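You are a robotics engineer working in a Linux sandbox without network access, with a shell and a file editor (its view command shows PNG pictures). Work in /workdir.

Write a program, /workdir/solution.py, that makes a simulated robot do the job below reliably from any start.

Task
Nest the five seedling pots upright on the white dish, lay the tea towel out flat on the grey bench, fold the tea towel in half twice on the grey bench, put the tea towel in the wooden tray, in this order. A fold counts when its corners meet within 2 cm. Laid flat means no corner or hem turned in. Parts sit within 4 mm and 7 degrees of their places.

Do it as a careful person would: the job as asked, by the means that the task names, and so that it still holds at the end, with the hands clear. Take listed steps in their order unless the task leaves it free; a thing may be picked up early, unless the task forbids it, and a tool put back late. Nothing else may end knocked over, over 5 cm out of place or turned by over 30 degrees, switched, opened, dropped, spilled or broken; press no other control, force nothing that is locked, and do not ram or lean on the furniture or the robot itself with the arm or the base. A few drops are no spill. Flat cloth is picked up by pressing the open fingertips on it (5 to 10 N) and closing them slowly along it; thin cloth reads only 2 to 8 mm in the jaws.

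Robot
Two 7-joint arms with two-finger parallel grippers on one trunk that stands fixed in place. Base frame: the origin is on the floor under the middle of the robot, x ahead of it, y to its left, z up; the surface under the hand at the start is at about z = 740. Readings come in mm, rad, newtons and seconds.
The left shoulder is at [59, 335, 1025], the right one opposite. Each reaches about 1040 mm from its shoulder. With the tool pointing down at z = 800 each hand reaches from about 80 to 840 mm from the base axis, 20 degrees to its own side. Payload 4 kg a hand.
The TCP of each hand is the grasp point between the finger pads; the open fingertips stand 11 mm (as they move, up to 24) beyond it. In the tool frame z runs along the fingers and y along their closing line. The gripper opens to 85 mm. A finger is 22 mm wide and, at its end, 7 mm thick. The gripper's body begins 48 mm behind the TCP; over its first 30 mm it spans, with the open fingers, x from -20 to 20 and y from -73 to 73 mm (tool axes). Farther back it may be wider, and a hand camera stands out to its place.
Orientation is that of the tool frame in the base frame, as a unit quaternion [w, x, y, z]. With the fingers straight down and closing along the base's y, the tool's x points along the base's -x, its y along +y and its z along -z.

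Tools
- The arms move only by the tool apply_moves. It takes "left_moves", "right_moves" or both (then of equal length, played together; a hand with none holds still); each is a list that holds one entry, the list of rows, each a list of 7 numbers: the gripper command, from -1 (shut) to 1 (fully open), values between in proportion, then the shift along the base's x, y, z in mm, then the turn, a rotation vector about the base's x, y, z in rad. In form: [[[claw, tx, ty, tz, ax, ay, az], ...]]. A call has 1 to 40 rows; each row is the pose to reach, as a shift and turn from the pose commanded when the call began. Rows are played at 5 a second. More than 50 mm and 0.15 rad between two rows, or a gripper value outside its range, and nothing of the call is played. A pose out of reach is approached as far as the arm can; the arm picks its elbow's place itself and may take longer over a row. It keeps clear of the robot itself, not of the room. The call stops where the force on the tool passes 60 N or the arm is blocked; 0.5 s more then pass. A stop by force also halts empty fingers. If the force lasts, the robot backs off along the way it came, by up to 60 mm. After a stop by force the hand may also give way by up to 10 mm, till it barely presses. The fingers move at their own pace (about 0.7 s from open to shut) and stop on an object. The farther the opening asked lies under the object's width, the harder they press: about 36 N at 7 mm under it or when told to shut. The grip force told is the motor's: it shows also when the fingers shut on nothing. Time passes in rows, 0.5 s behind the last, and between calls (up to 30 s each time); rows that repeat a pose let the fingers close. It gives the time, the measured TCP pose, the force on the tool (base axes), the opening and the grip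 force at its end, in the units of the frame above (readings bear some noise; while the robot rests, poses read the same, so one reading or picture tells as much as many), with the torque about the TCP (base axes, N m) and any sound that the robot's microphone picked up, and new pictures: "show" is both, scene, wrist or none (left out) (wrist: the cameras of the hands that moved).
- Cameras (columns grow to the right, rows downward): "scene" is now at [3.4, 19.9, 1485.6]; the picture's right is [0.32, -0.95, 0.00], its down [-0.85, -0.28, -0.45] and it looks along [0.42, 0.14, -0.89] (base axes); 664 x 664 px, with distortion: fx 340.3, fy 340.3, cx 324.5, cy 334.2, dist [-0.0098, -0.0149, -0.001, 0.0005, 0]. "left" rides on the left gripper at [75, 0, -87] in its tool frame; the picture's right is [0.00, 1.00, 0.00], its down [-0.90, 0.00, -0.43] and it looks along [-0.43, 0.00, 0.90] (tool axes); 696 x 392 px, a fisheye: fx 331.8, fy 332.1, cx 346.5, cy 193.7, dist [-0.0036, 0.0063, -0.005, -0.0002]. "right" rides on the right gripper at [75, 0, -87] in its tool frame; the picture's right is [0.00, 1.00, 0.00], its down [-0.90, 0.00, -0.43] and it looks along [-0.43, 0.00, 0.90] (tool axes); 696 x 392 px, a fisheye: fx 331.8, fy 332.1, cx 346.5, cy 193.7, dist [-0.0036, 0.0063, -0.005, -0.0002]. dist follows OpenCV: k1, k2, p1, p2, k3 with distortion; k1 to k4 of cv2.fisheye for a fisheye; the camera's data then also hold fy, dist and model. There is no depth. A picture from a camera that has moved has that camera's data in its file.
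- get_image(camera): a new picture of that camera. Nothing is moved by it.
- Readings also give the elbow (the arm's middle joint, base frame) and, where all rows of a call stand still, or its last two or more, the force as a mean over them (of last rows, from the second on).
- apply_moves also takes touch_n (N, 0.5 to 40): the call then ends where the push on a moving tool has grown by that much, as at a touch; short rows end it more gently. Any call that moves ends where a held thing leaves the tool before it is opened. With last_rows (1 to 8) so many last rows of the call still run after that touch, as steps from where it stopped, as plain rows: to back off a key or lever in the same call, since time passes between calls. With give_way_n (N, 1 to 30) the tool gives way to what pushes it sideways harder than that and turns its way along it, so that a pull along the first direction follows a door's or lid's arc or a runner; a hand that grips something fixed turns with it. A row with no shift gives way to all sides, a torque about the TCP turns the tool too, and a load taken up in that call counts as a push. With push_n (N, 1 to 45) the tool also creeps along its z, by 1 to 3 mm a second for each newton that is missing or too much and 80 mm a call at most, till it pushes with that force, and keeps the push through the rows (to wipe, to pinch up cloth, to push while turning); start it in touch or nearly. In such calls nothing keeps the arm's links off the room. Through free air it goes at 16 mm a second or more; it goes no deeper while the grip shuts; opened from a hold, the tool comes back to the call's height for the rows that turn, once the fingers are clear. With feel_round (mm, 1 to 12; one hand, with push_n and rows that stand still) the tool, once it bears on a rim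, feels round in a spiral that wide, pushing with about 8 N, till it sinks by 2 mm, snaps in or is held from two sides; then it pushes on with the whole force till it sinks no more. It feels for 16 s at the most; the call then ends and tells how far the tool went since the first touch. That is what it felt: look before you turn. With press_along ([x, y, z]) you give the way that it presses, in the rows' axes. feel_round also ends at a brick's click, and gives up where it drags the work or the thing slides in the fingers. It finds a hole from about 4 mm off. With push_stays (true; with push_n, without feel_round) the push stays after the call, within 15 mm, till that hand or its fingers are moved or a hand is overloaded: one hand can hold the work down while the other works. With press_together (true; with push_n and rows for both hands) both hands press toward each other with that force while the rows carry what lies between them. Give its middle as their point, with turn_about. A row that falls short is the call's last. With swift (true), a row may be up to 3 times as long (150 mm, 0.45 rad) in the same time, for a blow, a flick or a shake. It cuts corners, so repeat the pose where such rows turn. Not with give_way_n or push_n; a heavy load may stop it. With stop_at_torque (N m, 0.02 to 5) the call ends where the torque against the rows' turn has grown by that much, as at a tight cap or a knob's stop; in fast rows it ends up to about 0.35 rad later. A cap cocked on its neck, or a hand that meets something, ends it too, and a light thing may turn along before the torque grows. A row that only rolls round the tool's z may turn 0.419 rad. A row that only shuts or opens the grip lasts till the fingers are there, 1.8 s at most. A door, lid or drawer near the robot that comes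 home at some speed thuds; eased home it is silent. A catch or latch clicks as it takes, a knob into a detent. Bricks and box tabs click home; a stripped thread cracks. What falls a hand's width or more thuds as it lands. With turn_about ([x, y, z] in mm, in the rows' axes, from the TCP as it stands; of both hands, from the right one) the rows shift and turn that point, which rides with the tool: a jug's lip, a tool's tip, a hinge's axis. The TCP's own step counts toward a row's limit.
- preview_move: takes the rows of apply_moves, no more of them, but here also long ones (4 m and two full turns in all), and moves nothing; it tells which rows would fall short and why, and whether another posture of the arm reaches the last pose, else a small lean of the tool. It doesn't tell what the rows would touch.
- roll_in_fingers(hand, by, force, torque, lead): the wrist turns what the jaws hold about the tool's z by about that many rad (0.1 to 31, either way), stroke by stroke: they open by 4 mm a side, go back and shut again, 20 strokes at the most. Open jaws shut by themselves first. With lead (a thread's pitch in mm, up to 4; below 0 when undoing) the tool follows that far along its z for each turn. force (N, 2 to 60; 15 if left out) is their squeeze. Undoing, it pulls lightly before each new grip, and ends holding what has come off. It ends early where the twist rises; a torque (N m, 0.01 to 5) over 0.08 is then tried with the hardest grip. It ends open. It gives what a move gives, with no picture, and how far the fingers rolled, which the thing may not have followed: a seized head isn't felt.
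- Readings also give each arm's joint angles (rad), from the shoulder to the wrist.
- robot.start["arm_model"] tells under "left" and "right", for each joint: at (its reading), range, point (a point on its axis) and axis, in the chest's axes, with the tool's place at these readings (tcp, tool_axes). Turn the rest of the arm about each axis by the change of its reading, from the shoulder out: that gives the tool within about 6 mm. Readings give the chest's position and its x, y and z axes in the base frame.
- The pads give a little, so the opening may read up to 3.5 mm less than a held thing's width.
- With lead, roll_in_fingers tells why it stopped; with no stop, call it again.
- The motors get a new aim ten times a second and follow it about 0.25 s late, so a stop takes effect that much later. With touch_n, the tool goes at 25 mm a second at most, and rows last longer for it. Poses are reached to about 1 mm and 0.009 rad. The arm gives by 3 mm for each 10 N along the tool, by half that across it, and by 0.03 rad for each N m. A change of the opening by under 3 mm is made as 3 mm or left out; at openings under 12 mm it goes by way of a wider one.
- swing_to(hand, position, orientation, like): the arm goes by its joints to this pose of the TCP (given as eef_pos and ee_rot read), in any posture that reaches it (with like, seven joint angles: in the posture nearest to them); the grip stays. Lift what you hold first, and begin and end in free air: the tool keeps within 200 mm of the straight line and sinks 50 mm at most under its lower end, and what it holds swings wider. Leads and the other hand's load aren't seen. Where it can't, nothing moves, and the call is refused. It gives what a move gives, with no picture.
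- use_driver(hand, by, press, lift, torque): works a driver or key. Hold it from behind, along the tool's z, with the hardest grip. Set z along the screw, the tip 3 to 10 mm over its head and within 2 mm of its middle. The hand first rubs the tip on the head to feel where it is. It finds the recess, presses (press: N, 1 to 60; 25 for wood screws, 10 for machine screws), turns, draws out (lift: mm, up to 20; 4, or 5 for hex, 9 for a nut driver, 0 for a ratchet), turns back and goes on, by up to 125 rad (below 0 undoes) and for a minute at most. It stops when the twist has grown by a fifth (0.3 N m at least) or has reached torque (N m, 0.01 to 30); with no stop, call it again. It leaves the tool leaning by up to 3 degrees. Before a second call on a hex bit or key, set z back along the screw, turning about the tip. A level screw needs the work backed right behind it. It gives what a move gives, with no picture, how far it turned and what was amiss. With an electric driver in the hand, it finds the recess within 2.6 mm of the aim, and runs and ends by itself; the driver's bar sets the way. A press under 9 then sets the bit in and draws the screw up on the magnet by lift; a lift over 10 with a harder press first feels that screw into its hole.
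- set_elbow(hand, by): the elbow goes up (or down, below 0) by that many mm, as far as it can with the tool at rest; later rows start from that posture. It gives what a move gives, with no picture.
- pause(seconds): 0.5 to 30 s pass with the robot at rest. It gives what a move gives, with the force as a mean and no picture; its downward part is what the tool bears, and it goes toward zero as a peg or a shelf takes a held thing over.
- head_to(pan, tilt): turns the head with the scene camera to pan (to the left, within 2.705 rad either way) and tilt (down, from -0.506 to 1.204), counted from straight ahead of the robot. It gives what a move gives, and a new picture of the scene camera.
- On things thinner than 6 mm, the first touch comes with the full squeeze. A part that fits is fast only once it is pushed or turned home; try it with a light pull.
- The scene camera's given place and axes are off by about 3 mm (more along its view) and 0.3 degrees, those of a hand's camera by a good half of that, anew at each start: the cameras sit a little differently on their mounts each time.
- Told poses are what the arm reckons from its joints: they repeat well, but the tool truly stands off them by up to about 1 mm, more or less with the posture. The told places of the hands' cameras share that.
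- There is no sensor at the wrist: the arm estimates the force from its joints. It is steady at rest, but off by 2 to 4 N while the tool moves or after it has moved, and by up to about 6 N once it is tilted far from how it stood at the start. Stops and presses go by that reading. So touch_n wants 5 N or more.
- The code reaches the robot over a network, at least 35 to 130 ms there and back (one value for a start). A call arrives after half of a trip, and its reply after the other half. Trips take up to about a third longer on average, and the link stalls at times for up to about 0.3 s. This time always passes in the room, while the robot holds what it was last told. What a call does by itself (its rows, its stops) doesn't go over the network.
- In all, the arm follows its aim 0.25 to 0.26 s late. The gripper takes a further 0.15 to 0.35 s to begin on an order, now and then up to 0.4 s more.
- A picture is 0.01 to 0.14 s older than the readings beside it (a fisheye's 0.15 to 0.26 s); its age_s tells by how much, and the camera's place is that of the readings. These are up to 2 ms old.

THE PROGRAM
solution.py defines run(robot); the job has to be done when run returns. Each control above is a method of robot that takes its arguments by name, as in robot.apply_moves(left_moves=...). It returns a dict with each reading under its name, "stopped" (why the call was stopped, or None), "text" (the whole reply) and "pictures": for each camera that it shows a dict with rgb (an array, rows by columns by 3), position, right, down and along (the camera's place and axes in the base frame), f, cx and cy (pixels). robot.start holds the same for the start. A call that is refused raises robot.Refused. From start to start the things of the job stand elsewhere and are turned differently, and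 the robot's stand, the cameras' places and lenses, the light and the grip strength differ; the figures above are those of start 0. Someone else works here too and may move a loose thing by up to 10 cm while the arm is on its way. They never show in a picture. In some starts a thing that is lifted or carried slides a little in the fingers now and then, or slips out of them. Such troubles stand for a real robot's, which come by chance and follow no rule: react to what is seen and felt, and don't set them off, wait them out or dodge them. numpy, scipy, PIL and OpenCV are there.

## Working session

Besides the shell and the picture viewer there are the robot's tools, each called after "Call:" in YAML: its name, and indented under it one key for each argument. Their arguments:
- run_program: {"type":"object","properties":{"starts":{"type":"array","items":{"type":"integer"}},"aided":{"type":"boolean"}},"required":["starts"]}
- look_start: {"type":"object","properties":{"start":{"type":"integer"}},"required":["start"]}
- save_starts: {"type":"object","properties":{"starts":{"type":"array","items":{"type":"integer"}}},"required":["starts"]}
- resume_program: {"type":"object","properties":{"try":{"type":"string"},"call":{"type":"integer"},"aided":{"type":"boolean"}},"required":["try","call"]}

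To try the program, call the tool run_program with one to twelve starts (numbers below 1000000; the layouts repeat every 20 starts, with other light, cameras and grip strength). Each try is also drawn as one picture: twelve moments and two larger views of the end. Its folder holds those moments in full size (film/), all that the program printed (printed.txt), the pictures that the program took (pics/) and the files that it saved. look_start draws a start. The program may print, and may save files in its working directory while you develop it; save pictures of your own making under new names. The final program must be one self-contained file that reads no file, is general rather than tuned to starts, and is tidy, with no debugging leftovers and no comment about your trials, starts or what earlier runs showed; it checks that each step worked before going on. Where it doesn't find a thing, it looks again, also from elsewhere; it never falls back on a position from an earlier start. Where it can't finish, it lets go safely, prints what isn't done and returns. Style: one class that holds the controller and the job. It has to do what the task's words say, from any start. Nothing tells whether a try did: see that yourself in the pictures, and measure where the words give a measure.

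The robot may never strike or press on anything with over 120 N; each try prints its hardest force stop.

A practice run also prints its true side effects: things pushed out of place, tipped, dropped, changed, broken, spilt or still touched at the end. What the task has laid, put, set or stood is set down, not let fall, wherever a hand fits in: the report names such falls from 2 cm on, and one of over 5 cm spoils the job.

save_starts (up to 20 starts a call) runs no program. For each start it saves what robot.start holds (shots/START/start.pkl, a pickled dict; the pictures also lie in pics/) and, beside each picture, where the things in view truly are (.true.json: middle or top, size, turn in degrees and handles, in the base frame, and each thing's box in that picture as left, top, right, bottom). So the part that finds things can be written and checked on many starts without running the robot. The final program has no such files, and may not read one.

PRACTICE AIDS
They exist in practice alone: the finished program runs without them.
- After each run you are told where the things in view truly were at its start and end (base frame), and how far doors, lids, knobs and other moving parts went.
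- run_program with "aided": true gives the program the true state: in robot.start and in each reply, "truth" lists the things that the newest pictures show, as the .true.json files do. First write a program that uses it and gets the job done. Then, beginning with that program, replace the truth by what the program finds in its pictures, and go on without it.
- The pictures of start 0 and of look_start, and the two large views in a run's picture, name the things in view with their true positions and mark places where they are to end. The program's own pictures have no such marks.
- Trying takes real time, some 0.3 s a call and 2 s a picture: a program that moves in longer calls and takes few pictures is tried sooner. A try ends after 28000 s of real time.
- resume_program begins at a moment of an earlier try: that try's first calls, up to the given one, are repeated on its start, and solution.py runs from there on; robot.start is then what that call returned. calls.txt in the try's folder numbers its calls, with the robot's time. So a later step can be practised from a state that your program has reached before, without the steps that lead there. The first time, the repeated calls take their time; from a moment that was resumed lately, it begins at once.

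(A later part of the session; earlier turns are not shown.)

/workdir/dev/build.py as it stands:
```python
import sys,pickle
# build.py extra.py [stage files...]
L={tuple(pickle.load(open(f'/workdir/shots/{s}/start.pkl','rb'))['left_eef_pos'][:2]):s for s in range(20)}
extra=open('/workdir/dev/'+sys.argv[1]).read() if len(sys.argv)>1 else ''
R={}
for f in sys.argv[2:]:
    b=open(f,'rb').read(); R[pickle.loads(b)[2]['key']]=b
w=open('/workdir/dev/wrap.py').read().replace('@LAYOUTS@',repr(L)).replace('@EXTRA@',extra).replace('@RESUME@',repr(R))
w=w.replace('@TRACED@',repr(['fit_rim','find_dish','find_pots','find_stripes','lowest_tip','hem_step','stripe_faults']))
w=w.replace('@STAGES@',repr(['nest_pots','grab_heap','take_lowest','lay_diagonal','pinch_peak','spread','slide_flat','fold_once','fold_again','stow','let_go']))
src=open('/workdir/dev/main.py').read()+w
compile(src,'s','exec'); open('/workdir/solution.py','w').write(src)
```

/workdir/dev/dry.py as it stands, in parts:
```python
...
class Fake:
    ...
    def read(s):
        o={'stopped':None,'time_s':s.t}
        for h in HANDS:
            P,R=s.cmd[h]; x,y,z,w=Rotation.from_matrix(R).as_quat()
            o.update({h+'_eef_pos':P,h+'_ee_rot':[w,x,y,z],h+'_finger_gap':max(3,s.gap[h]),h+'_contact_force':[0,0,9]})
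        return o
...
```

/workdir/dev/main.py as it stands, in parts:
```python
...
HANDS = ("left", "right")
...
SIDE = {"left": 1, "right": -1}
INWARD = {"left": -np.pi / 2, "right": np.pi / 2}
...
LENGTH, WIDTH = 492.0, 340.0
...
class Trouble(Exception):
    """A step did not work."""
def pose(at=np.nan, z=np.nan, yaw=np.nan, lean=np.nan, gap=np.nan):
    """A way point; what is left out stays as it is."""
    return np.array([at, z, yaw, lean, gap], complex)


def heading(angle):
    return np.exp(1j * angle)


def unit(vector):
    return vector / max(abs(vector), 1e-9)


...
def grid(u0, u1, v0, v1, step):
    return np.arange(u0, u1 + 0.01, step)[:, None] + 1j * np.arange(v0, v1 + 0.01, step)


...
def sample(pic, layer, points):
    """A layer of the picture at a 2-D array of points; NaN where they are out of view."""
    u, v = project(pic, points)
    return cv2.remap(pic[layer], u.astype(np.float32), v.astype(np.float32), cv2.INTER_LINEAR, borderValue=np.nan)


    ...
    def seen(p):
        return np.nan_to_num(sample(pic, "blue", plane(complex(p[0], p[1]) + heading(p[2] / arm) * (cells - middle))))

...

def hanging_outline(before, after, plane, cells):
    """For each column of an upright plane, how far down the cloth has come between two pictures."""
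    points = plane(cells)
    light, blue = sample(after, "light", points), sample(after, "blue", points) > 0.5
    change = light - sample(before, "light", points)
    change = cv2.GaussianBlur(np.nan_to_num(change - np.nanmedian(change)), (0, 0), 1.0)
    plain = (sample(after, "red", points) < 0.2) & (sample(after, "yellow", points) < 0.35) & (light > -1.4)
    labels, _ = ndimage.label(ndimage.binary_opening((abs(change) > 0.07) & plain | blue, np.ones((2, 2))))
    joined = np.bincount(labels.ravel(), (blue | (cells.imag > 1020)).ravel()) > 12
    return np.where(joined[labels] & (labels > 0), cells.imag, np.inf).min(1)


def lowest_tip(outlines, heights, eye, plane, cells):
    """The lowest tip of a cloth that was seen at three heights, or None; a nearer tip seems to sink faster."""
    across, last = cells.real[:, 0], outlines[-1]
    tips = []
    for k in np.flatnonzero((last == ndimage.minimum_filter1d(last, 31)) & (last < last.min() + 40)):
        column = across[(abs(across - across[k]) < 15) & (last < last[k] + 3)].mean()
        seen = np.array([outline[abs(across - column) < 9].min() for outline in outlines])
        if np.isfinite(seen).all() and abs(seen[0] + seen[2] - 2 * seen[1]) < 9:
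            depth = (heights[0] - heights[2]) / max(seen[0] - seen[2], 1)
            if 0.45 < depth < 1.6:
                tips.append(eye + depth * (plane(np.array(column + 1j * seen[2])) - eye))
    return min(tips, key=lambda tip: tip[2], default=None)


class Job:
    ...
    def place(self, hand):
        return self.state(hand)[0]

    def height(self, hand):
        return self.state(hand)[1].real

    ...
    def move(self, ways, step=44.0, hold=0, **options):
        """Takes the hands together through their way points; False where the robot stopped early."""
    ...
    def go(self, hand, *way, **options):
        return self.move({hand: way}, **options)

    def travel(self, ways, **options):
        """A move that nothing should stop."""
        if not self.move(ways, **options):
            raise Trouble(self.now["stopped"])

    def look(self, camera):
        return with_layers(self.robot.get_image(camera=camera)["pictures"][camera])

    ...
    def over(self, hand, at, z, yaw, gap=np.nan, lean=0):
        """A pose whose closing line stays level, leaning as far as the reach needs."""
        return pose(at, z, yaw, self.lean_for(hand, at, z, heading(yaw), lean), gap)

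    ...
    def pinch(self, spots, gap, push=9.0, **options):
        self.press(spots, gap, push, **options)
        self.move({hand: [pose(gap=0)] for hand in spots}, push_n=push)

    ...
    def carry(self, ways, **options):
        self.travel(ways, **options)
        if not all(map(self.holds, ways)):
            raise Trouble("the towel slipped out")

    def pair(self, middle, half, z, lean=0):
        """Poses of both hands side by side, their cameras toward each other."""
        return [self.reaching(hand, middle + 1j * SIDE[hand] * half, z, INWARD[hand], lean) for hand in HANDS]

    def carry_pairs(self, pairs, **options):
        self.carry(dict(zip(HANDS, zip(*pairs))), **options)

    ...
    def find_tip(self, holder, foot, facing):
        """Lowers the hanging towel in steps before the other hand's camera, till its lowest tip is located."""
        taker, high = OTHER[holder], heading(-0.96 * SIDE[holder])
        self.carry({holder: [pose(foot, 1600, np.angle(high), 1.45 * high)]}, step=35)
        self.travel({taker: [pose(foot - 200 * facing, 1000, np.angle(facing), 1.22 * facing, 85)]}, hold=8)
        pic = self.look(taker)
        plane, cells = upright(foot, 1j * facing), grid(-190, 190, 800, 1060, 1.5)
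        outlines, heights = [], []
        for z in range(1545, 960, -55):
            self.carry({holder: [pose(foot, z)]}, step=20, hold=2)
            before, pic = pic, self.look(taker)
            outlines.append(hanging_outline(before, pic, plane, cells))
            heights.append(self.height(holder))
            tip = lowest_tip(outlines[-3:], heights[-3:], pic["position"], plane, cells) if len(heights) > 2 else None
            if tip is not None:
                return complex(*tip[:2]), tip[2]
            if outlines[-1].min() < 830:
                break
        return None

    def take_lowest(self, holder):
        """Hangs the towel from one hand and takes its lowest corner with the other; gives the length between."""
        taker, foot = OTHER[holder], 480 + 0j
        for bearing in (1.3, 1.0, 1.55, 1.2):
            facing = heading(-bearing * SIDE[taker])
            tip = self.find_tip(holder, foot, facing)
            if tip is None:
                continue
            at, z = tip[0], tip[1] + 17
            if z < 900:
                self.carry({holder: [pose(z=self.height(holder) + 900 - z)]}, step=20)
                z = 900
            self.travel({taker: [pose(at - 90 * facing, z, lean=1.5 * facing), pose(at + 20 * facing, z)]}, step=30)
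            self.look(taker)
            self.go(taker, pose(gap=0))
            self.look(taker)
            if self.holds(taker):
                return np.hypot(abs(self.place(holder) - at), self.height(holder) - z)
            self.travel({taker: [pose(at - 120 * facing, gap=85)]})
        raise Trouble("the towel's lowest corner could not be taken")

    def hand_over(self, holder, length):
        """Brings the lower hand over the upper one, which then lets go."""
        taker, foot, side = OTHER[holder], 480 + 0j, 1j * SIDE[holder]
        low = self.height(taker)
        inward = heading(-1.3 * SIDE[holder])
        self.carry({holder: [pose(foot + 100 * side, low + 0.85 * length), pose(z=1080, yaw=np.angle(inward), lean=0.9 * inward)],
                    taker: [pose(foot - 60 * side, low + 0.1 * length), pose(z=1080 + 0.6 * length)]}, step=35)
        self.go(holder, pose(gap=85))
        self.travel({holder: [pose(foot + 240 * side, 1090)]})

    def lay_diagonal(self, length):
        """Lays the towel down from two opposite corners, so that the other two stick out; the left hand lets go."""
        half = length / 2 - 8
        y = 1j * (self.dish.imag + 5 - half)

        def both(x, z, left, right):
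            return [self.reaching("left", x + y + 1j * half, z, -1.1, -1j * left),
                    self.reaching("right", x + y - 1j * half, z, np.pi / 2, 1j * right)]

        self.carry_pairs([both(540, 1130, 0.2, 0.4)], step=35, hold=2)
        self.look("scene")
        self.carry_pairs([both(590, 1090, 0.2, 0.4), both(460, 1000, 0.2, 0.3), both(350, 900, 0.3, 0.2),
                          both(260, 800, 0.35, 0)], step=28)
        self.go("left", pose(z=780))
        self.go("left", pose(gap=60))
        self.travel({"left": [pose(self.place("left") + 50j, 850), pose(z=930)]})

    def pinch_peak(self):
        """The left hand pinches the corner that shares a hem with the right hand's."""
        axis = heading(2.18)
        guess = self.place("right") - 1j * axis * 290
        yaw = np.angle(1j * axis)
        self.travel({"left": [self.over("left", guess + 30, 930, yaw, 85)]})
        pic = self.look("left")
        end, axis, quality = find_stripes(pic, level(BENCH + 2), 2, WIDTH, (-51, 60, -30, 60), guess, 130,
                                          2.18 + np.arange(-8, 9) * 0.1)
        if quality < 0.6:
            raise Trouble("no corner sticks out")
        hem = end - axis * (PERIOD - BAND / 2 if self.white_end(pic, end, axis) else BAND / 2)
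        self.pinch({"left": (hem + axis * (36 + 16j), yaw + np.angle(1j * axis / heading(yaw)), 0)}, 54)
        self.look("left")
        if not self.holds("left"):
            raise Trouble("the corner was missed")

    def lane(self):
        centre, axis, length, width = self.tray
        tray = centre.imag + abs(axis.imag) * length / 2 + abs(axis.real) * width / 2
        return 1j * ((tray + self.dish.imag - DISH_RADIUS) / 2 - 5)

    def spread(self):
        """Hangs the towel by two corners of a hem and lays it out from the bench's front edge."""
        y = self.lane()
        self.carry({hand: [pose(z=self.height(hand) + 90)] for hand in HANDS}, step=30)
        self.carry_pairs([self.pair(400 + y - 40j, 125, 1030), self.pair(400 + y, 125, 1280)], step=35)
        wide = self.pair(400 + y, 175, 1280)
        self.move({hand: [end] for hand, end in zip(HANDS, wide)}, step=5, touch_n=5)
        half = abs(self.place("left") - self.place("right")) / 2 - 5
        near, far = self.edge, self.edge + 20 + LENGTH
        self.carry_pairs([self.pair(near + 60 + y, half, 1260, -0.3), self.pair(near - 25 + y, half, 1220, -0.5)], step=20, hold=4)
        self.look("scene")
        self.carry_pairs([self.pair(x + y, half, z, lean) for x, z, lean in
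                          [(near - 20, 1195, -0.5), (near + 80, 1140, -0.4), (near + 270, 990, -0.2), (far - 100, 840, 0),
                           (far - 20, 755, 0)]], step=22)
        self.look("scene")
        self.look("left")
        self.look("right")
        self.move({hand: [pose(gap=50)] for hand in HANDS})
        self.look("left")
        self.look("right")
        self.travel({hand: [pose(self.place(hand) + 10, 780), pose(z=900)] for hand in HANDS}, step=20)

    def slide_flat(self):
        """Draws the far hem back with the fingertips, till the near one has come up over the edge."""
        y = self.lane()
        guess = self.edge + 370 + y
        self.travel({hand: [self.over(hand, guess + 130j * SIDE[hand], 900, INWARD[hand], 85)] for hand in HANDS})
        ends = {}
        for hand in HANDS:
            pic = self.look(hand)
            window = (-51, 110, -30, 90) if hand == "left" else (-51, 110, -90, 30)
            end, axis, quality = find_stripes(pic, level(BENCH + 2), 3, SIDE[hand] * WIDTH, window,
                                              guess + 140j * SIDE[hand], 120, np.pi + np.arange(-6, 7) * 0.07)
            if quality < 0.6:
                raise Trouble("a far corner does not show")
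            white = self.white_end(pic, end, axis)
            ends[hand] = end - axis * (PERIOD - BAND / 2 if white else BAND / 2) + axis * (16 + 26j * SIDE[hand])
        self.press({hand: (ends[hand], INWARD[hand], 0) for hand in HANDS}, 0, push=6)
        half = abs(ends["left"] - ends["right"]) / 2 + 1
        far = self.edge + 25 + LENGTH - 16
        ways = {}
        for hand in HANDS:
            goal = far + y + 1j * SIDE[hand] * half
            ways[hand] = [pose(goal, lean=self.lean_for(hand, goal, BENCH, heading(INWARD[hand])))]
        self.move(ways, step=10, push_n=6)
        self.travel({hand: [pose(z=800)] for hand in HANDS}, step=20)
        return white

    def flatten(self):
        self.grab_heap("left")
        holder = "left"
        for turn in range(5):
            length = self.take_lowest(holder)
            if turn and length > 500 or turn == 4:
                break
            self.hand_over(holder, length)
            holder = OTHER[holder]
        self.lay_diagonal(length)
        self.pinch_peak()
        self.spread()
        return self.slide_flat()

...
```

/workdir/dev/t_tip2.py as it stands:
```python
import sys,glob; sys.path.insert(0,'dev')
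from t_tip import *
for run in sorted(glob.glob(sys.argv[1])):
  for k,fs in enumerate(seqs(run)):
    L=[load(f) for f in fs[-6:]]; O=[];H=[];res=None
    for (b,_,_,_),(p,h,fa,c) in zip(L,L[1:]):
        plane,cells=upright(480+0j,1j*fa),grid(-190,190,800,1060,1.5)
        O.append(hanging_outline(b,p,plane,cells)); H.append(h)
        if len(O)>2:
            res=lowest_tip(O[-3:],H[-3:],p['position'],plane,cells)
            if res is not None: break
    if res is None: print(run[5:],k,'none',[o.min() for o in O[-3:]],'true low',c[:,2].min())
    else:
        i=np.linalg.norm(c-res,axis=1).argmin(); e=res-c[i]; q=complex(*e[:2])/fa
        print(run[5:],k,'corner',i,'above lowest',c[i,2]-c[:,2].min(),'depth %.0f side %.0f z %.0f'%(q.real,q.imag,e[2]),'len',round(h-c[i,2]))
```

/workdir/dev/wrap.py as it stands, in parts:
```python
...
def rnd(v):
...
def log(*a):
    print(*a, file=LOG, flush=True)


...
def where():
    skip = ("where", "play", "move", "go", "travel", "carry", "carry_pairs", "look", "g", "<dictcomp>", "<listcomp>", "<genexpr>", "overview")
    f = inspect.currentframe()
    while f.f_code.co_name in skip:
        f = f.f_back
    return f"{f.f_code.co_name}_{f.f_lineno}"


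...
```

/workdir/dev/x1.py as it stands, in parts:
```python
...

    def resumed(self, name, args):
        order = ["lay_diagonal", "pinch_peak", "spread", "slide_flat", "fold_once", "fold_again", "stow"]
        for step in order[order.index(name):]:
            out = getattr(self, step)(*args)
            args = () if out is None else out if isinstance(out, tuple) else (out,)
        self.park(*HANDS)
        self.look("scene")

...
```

View /workdir/viz/a.png

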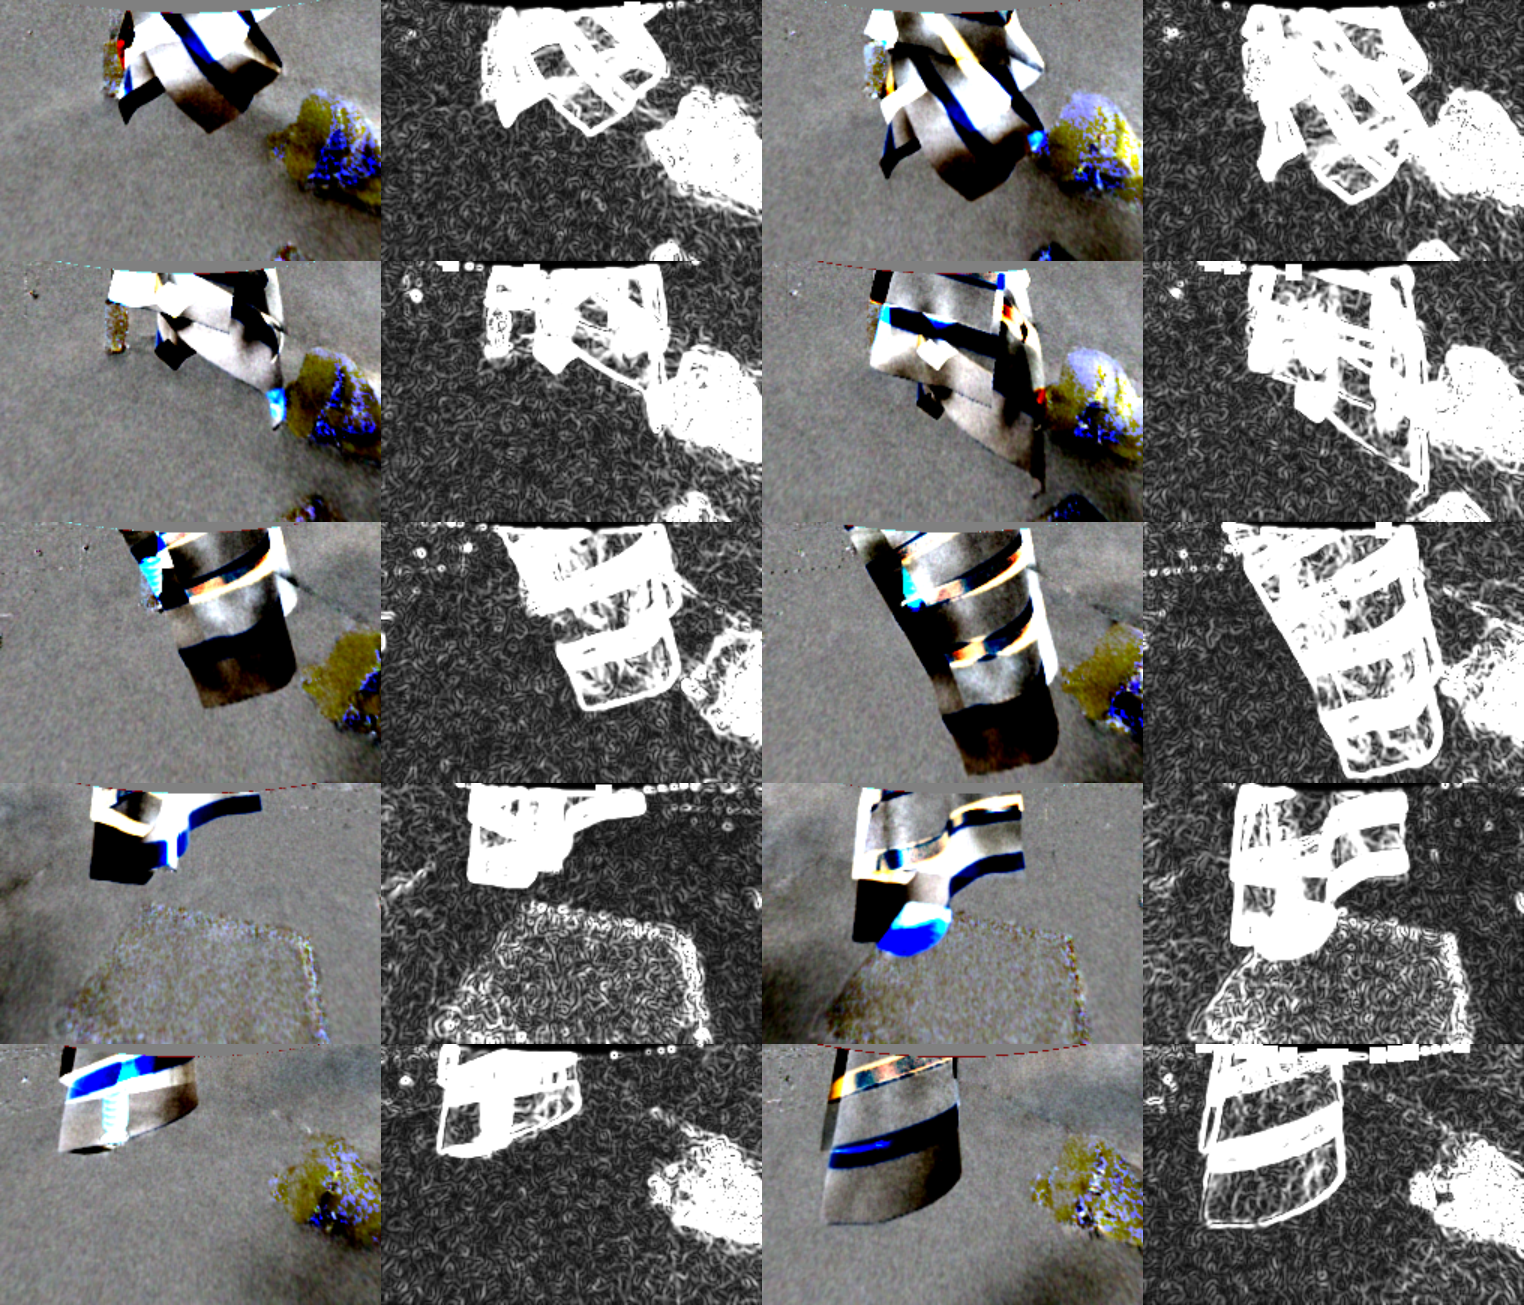

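```bash
cd /workdir && python - <<'EOF'
src=open('/workdir/dev/main.py').read()
a=src.index('def hanging_outline'); b=src.index('def lowest_tip')
src=src[:a]+'''def hanging_outline(before, after, plane, cells):
    """For each column of an upright plane, how far down the cloth has come between two pictures."""
    points = plane(cells)
    plain = [(sample(pic, "red", points) < 0.2) & (sample(pic, "yellow", points) < 0.35) & (sample(pic, "light", points) > -1.4)
             for pic in (before, after)]
    blue = sample(after, "blue", points) > 0.5
    change = sample(after, "light", points) - sample(before, "light", points)
    sharp = np.nan_to_num(ndimage.gaussian_gradient_magnitude(change, 1.2))
    sharp = (sharp > max(0.009, 3.5 * np.median(sharp))) & ndimage.binary_erosion(plain[1], iterations=4)
    covered = plain[1] & ~ndimage.binary_dilation(plain[0], iterations=2)
    cloth = ndimage.binary_opening(sharp | covered | blue, np.ones((2, 2)))
    labels, _ = ndimage.label(ndimage.binary_dilation(cloth, iterations=3))
    joined = np.bincount(labels.ravel(), (blue | cloth & (cells.imag > 1020)).ravel()) > 12
    return np.where(joined[labels] & cloth, cells.imag + 3, np.inf).min(1)


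'''+src[b:]
src=src.replace("if outlines[-1].min() < 830:","if outlines[-1].min() < 810:")
src=src.replace('''                return np.hypot(abs(self.place(holder) - at), self.height(holder) - z)
''','''                self.go(holder, pose(z=min(self.height(holder) + 110, 1600)), step=5, touch_n=5)
                length = np.hypot(abs(self.place(holder) - self.place(taker)), self.height(holder) - self.height(taker))
                self.carry({holder: [pose(z=self.height(holder) - 15)], taker: [pose()]})
                return length
''')
src=src.replace("            if turn and length > 500 or turn == 4:","            if turn and length > 510 - 10 * turn or turn == 4:")
src=src.replace("half = length / 2 - 8","half = length / 2 - 12")
src=src.replace("pose(foot + 100 * side, low + 0.85 * length)","pose(foot + 100 * side, low + 0.8 * length)").replace("pose(z=1080 + 0.6 * length)","pose(z=1080 + 0.5 * length)")
src=src.replace('''        guess = self.place("right") - 1j * axis * 290''','''        guess = self.place("right") - 1j * axis * 250''')
src=src.replace('''self.over("left", guess + 30, 930, yaw, 85)]})''','''self.over("left", guess + 10, 950, yaw, 85)]}, hold=1)''')
a=src.index('    def spread'); b=src.index('    def slide_flat')
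src=src[:a]+'''    def hang(self):
        """Lifts the towel by two corners of a hem and draws that hem straight; gives half the hands' distance."""
        y = self.lane()
        self.carry({hand: [pose(z=self.height(hand) + 90)] for hand in HANDS}, step=30)
        self.carry_pairs([self.pair(450 + y - 20j, 125, 1030, 0.1), self.pair(540 + y, 125, 1290, 1.0)], step=35)
        wide = self.pair(540 + y, 175, 1290, 1.0)
        self.move({hand: [end] for hand, end in zip(HANDS, wide)}, step=5, touch_n=5)
        return abs(self.place("left") - self.place("right")) / 2 - 5

    def spread(self):
        pass

'''+src[b:]
open('/workdir/dev/main.py','w').write(src)
x=open('/workdir/dev/x1.py').read()
x=x[:x.index("    def resumed")]
x+='''
    def side(self, x, half, z, lean, inward):
        y = self.lane()
        return [pose(x + y + 1j * SIDE[h] * half, z, INWARD[h], lean + inward * heading(INWARD[h])) for h in HANDS]

    def toward(self, half, z_end, open_to):
        y = self.lane()
        self.carry_pairs([self.pair(745 + y, half, 1290, 1.25)], step=22, hold=3)
        self.look("scene")
        end = [self.over(h, self.edge + 25 + y + 1j * SIDE[h] * half, z_end, INWARD[h]) for h in HANDS]
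        self.carry_pairs([self.pair(x + y, half, z, lean) for x, z, lean in
                          [(730, 1225, 1.2), (620, 1165, 0.9), (450, 1030, 0.4), (310, 870, 0)]] + [end], step=22)
        self.let(open_to, -15)

    def away(self, half, z_end, open_to):
        near, far = self.edge, self.edge + 20 + LENGTH
        self.carry_pairs([self.side(near + 150, half, 1270, 0.3, 0.6), self.side(near + 10, half, 1235, 0, 0.9)], step=22, hold=4)
        self.look("scene")
        self.carry_pairs([self.side(near + 5, half, 1200, 0, 0.9), self.side(near + 100, half, 1140, 0, 0.7), self.side(near + 270, half, 1000, 0, 0.3),
                          self.pair(far - 100 + self.lane(), half, 850), self.pair(far - 20 + self.lane(), half, z_end)], step=22)
        self.let(open_to, 10)

    def let(self, open_to, on):
        self.look("left")
        self.move({hand: [pose(gap=open_to)] for hand in HANDS})
        self.travel({hand: [pose(self.place(hand) + on, self.height(hand) + 25), pose(z=900)] for hand in HANDS}, step=20)
        self.travel({hand: [self.over(hand, 450 + self.lane() + 140j * SIDE[hand], 980, INWARD[hand], 85)] for hand in HANDS})
        log("RESULT")
        self.look("left")
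        self.look("right")

    def pinch_hem(self, far):
        c = self.own[:, 0] + 1j * self.own[:, 1]
        hems = sorted([(c[0], c[3]), (c[1], c[2])], key=lambda h: (h[0] + h[1]).real)
        r, l = sorted(hems[far], key=lambda p: p.imag)
        along = unit(l - r)
        inw = 1j * along * (1 if far else -1)
        log("hem", rnd(r), rnd(l), abs(l - r))
        lean = 0.28j if abs(l + 36 * inw - self.dish) < 150 else 0
        self.pinch({"left": (l + 36 * inw - 18 * along, np.angle(-along), lean), "right": (r + 36 * inw + 18 * along, np.angle(along), 0)}, 54)
        return self.hang()

    def spread(self):
        k = self.layout % 2 and self.layout != 8
        log("T1", "away" if k else "toward")
        if k:
            self.away(self.hang(), 760, 60)
        else:
            self.toward(self.hang(), 775, 60)
        plan = [(0, "toward", 775), (1, "toward", 755), (1, "away", 780)] if k else [(1, "away", 755), (0, "toward", 755), (1, "toward", 800)]
        for far, how, z in plan:
            how = "toward" if self.layout == 8 else how
            log("T", far, how, z)
            getattr(self, how)(self.pinch_hem(far), z, 60)
        raise Trouble("end of experiment")
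'''
open('/workdir/dev/x2.py','w').write(x)
EOF
python dev/t_tip2.py 'runs/012*' | cut -c1-110;  python dev/build.py x2.py
```

```text
012_start11 0 corner 1 above lowest 1.0 depth -1 side -0 z -1 len 225
012_start11 1 corner 1 above lowest 0.0 depth 2 side -2 z -2 len 226
012_start11 2 none [np.float64(1014.5), np.float64(947.0), np.float64(867.5)] true low 933.0
012_start11 3 corner 1 above lowest 0.0 depth -1 side -0 z -1 len 227
012_start11 4 corner 3 above lowest 0.0 depth 15 side -52 z -13 len 464
012_start11 5 none [np.float64(inf), np.float64(1014.5), np.float64(965.0)] true low 951.0
012_start11 6 corner 1 above lowest 0.0 depth -54 side -10 z 21 len 485
012_start11 7 corner 1 above lowest 0.0 depth -48 side 17 z 19 len 485
012_start11 8 corner 3 above lowest 0.0 depth 6 side -2 z 3 len 504
012_start11 9 corner 0 above lowest 63.0 depth -55 side -44 z 6 len 441
012_start11 10 corner 0 above lowest 64.0 depth -24 side -54 z 1 len 440
012_start11 11 corner 3 above lowest 0.0 depth 10 side -2 z -1 len 505
012_start13 0 corner 1 above lowest 0.0 depth 20 side -3 z -16 len 219
012_start13 1 corner 1 above lowest 0.0 depth 0 side -3 z -1 len 219
012_start13 2 corner 1 above lowest 0.0 depth -3 side -5 z 0 len 220
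012_start13 3 corner 1 above lowest 0.0 depth -7 side -3 z 4 len 220
012_start15 0 none [np.float64(1025.0), np.float64(1023.5), np.float64(953.0)] true low 988.0
012_start15 1 corner 1 above lowest 0.0 depth -1 side -2 z 3 len 229
012_start15 2 corner 1 above lowest 0.0 depth 2 side 1 z 1 len 229
012_start15 3 corner 0 above lowest 24.0 depth -63 side -7 z -42 len 431
012_start15 4 corner 1 above lowest 0.0 depth -2 side -8 z 7 len 467
012_start15 5 none [np.float64(1010.0), np.float64(965.0), np.float64(876.5)] true low 913.0
012_start15 6 corner 1 above lowest 0.0 depth -8 side -9 z 10 len 468
012_start15 7 corner 3 above lowest 0.0 depth -62 side 35 z 33 len 499
012_start15 8 none [np.float64(1010.0), np.float64(962.0), np.float64(896.0)] true low 881.0
012_start15 9 none [np.float64(1001.0), np.float64(951.5), np.float64(885.5)] true low 881.0
012_start15 10 corner 2 above lowest 0.0 depth 2 side 4 z 3 len 468
012_start15 11 corner 2 above lowest 0.0 depth 5 side 4 z 0 len 468
012_start15 12 none [np.float64(1017.5), np.float64(974.0), np.float64(920.0)] true low 912.0
012_start15 13 corner 2 above lowest 0.0 depth 2 side 4 z 2 len 468
012_start16 0 corner 1 above lowest 0.0 depth -5 side 1 z 7 len 369
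012_start16 1 none [np.float64(972.5), np.float64(944.0), np.float64(882.5)] true low 910.0
012_start6 0 none [np.float64(inf), np.float64(993.5), np.float64(926.0)] true low 936.0
012_start6 1 corner 0 above lowest 0.0 depth -16 side -1 z 12 len 223
012_start6 2 none [np.float64(1038.5), np.float64(996.5), np.float64(927.5)] true low 938.0
012_start6 3 none [np.float64(inf), np.float64(995.0), np.float64(927.5)] true low 938.0
012_start8 0 corner 0 above lowest 0.0 depth 4 side 8 z -4 len 223
012_start8 1 corner 2 above lowest 0.0 depth -11 side -4 z 6 len 536
```

```bash
cd /workdir && python dev/t_tip.py 012_start16:1 012_start11:2 012_start15:9 012_start15:7 012_start13:0 >/dev/null
```

```text
(no output)
```

View /workdir/viz/a.png

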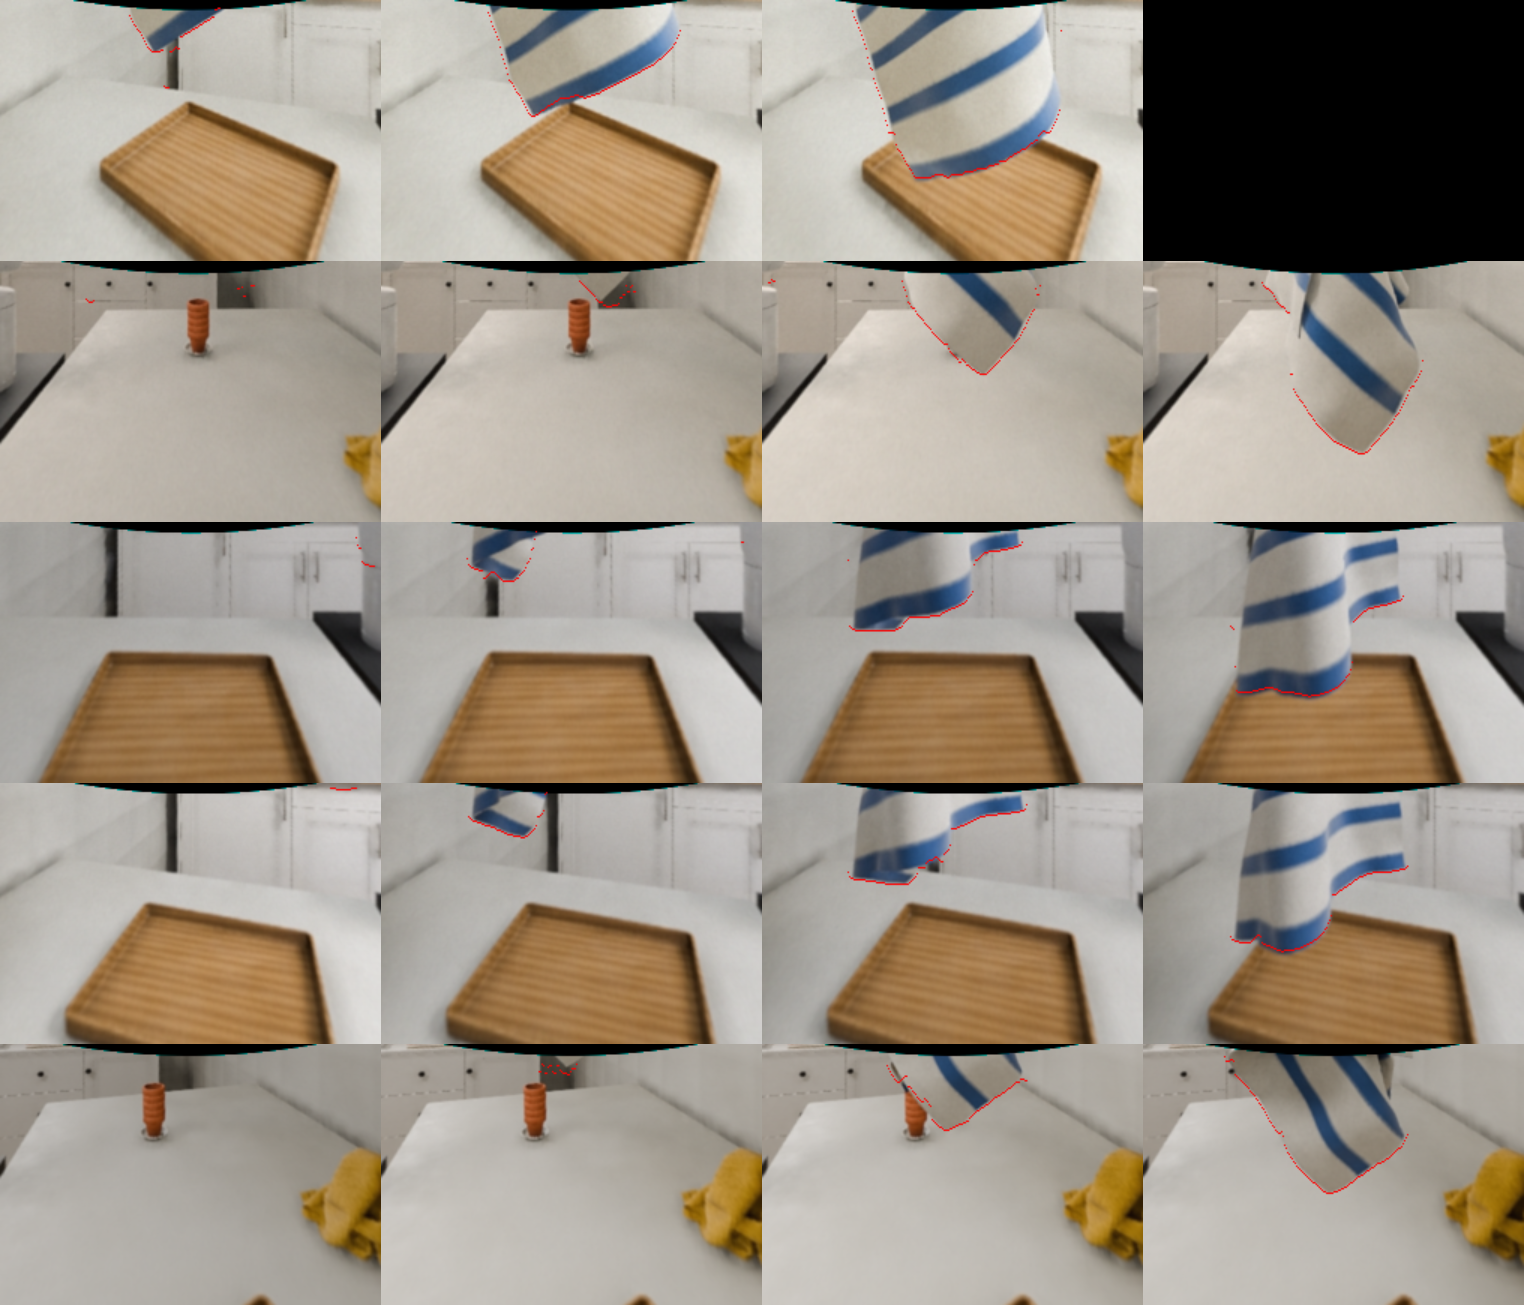

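```bash
cd /workdir && python - <<'EOF'
src=open('/workdir/dev/main.py').read()
a=src.index('def hanging_outline'); b=src.index('def lowest_tip')
src=src[:a]+'''def hanging_outline(before, after, plane, cells):
    """For each column of an upright plane, how far down the cloth has come between two pictures."""
    points = plane(cells)
    old, new = (np.sqrt(np.exp(sample(pic, "light", points))) * 2 for pic in (before, after))
    plain = [(sample(pic, "red", points) < 0.2) & (sample(pic, "yellow", points) < 0.35) for pic in (before, after)]
    blue = sample(after, "blue", points) > 0.5
    change = new - old * np.nanmedian(new / old)
    sharp, busy = (np.nan_to_num(ndimage.gaussian_gradient_magnitude(layer, 1.2)) for layer in (change, old))
    sharp = (sharp > max(0.008, 3.5 * np.median(sharp)) + 0.2 * busy) & ndimage.binary_erosion(plain[1], iterations=4)
    cloth = ndimage.binary_opening(sharp | plain[1] & (abs(change) > 0.2) | blue, np.ones((2, 2)))
    labels, _ = ndimage.label(ndimage.binary_dilation(cloth, iterations=2))
    joined = np.bincount(labels.ravel(), (blue | cloth & (cells.imag > cells.imag.max() - 45)).ravel()) > 30
    return np.where(joined[labels] & cloth, cells.imag + 3, np.inf).min(1)


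'''+src[b:]
open('/workdir/dev/main.py','w').write(src)
EOF
python dev/t_tip2.py 'runs/012*' | cut -c1-100 | awk '/none/ || $11>10 || $11<-10 || $9>10 || $9<-10'
python - <<'EOF'
src=open('/workdir/dev/main.py').read()
src=src.replace("pose(foot, 1600, np.angle(high), 1.45 * high)","pose(foot, 1620, np.angle(high), 1.5 * high)")
src=src.replace("pose(foot - 200 * facing, 1000, np.angle(facing), 1.22 * facing, 85)","pose(foot - 170 * facing, 935, np.angle(facing), 1.58 * facing, 85)")
src=src.replace("grid(-190, 190, 800, 1060, 1.5)","grid(-180, 180, 850, 1050, 1.5)")
src=src.replace("for z in range(1545, 960, -55):","for z in range(1580, 1000, -40):")
src=src.replace("if outlines[-1].min() < 810:","if outlines[-1].min() < 865:")
src=src.replace("abs(seen[0] + seen[2] - 2 * seen[1]) < 9","abs(seen[0] + seen[2] - 2 * seen[1]) < 7")
src=src.replace('''            if z < 900:
                self.carry({holder: [pose(z=self.height(holder) + 900 - z)]}, step=20)
                z = 900
            self.travel({taker: [pose(at - 90 * facing, z, lean=1.5 * facing), pose(at + 20 * facing, z)]}, step=30)''','''            self.travel({taker: [pose(at - 90 * facing, z), pose(at + 20 * facing, z)]}, step=30)''')
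src=src.replace("min(self.height(holder) + 110, 1600)","min(self.height(holder) + 110, 1620)")
open('/workdir/dev/main.py','w').write(src)
d=open('/workdir/dev/dry.py').read().replace("905.]","950.]")
open('/workdir/dev/dry.py','w').write(d)
EOF
sed -i 's/grid(-190,190,800,1060,1.5)/grid(-180,180,850,1050,1.5)/; s/(v-800)/(v-853)/' dev/t_tip.py dev/t_tip2.py; python dev/dry.py 16 | grep -v -E "fold|stow|pinch|press|bear"; python dev/build.py x2.py
```

```text
012_start11 4 corner 3 above lowest 0.0 depth 22 side -49 z -16 len 464
012_start11 5 none [np.float64(inf), np.float64(1014.5), np.float64(965.0)] true low 951.0
012_start11 6 none [np.float64(1011.5), np.float64(950.0), np.float64(879.5)] true low 895.0
012_start11 7 corner 1 above lowest 0.0 depth -48 side 17 z 19 len 485
012_start11 8 corner 0 above lowest 64.0 depth -42 side -40 z 4 len 440
012_start11 9 corner 0 above lowest 63.0 depth -51 side -43 z 5 len 441
012_start11 10 corner 0 above lowest 64.0 depth -17 side -53 z -3 len 440
012_start11 11 corner 0 above lowest 64.0 depth -46 side -44 z 5 len 441
012_start13 3 none [np.float64(inf), np.float64(974.0), np.float64(909.5)] true low 940.0
012_start15 0 none [np.float64(inf), np.float64(1023.5), np.float64(953.0)] true low 988.0
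012_start15 3 corner 0 above lowest 24.0 depth -60 side -4 z -43 len 431
012_start15 4 none [np.float64(957.5), np.float64(875.0), np.float64(809.0)] true low 858.0
012_start15 5 none [np.float64(1010.0), np.float64(966.5), np.float64(876.5)] true low 913.0
012_start15 7 corner 3 above lowest 0.0 depth -62 side 35 z 33 len 499
012_start15 8 none [np.float64(1010.0), np.float64(962.0), np.float64(896.0)] true low 881.0
012_start15 9 corner 0 above lowest 96.0 depth -104 side 87 z -16 len 403
012_start6 0 none [np.float64(inf), np.float64(993.5), np.float64(926.0)] true low 936.0
012_start6 1 corner 0 above lowest 0.0 depth -12 side 0 z 9 len 223
012_start6 2 none [np.float64(inf), np.float64(995.0), np.float64(927.5)] true low 938.0
012_start6 3 none [np.float64(inf), np.float64(995.0), np.float64(927.5)] true low 938.0
012_start8 1 corner 2 above lowest 0.0 depth -11 side -4 z 6 len 536
16 time 248
    ('slide_flat', 645, 'clash') -27.28
    ('park', 350, 'clash') 14.37
```

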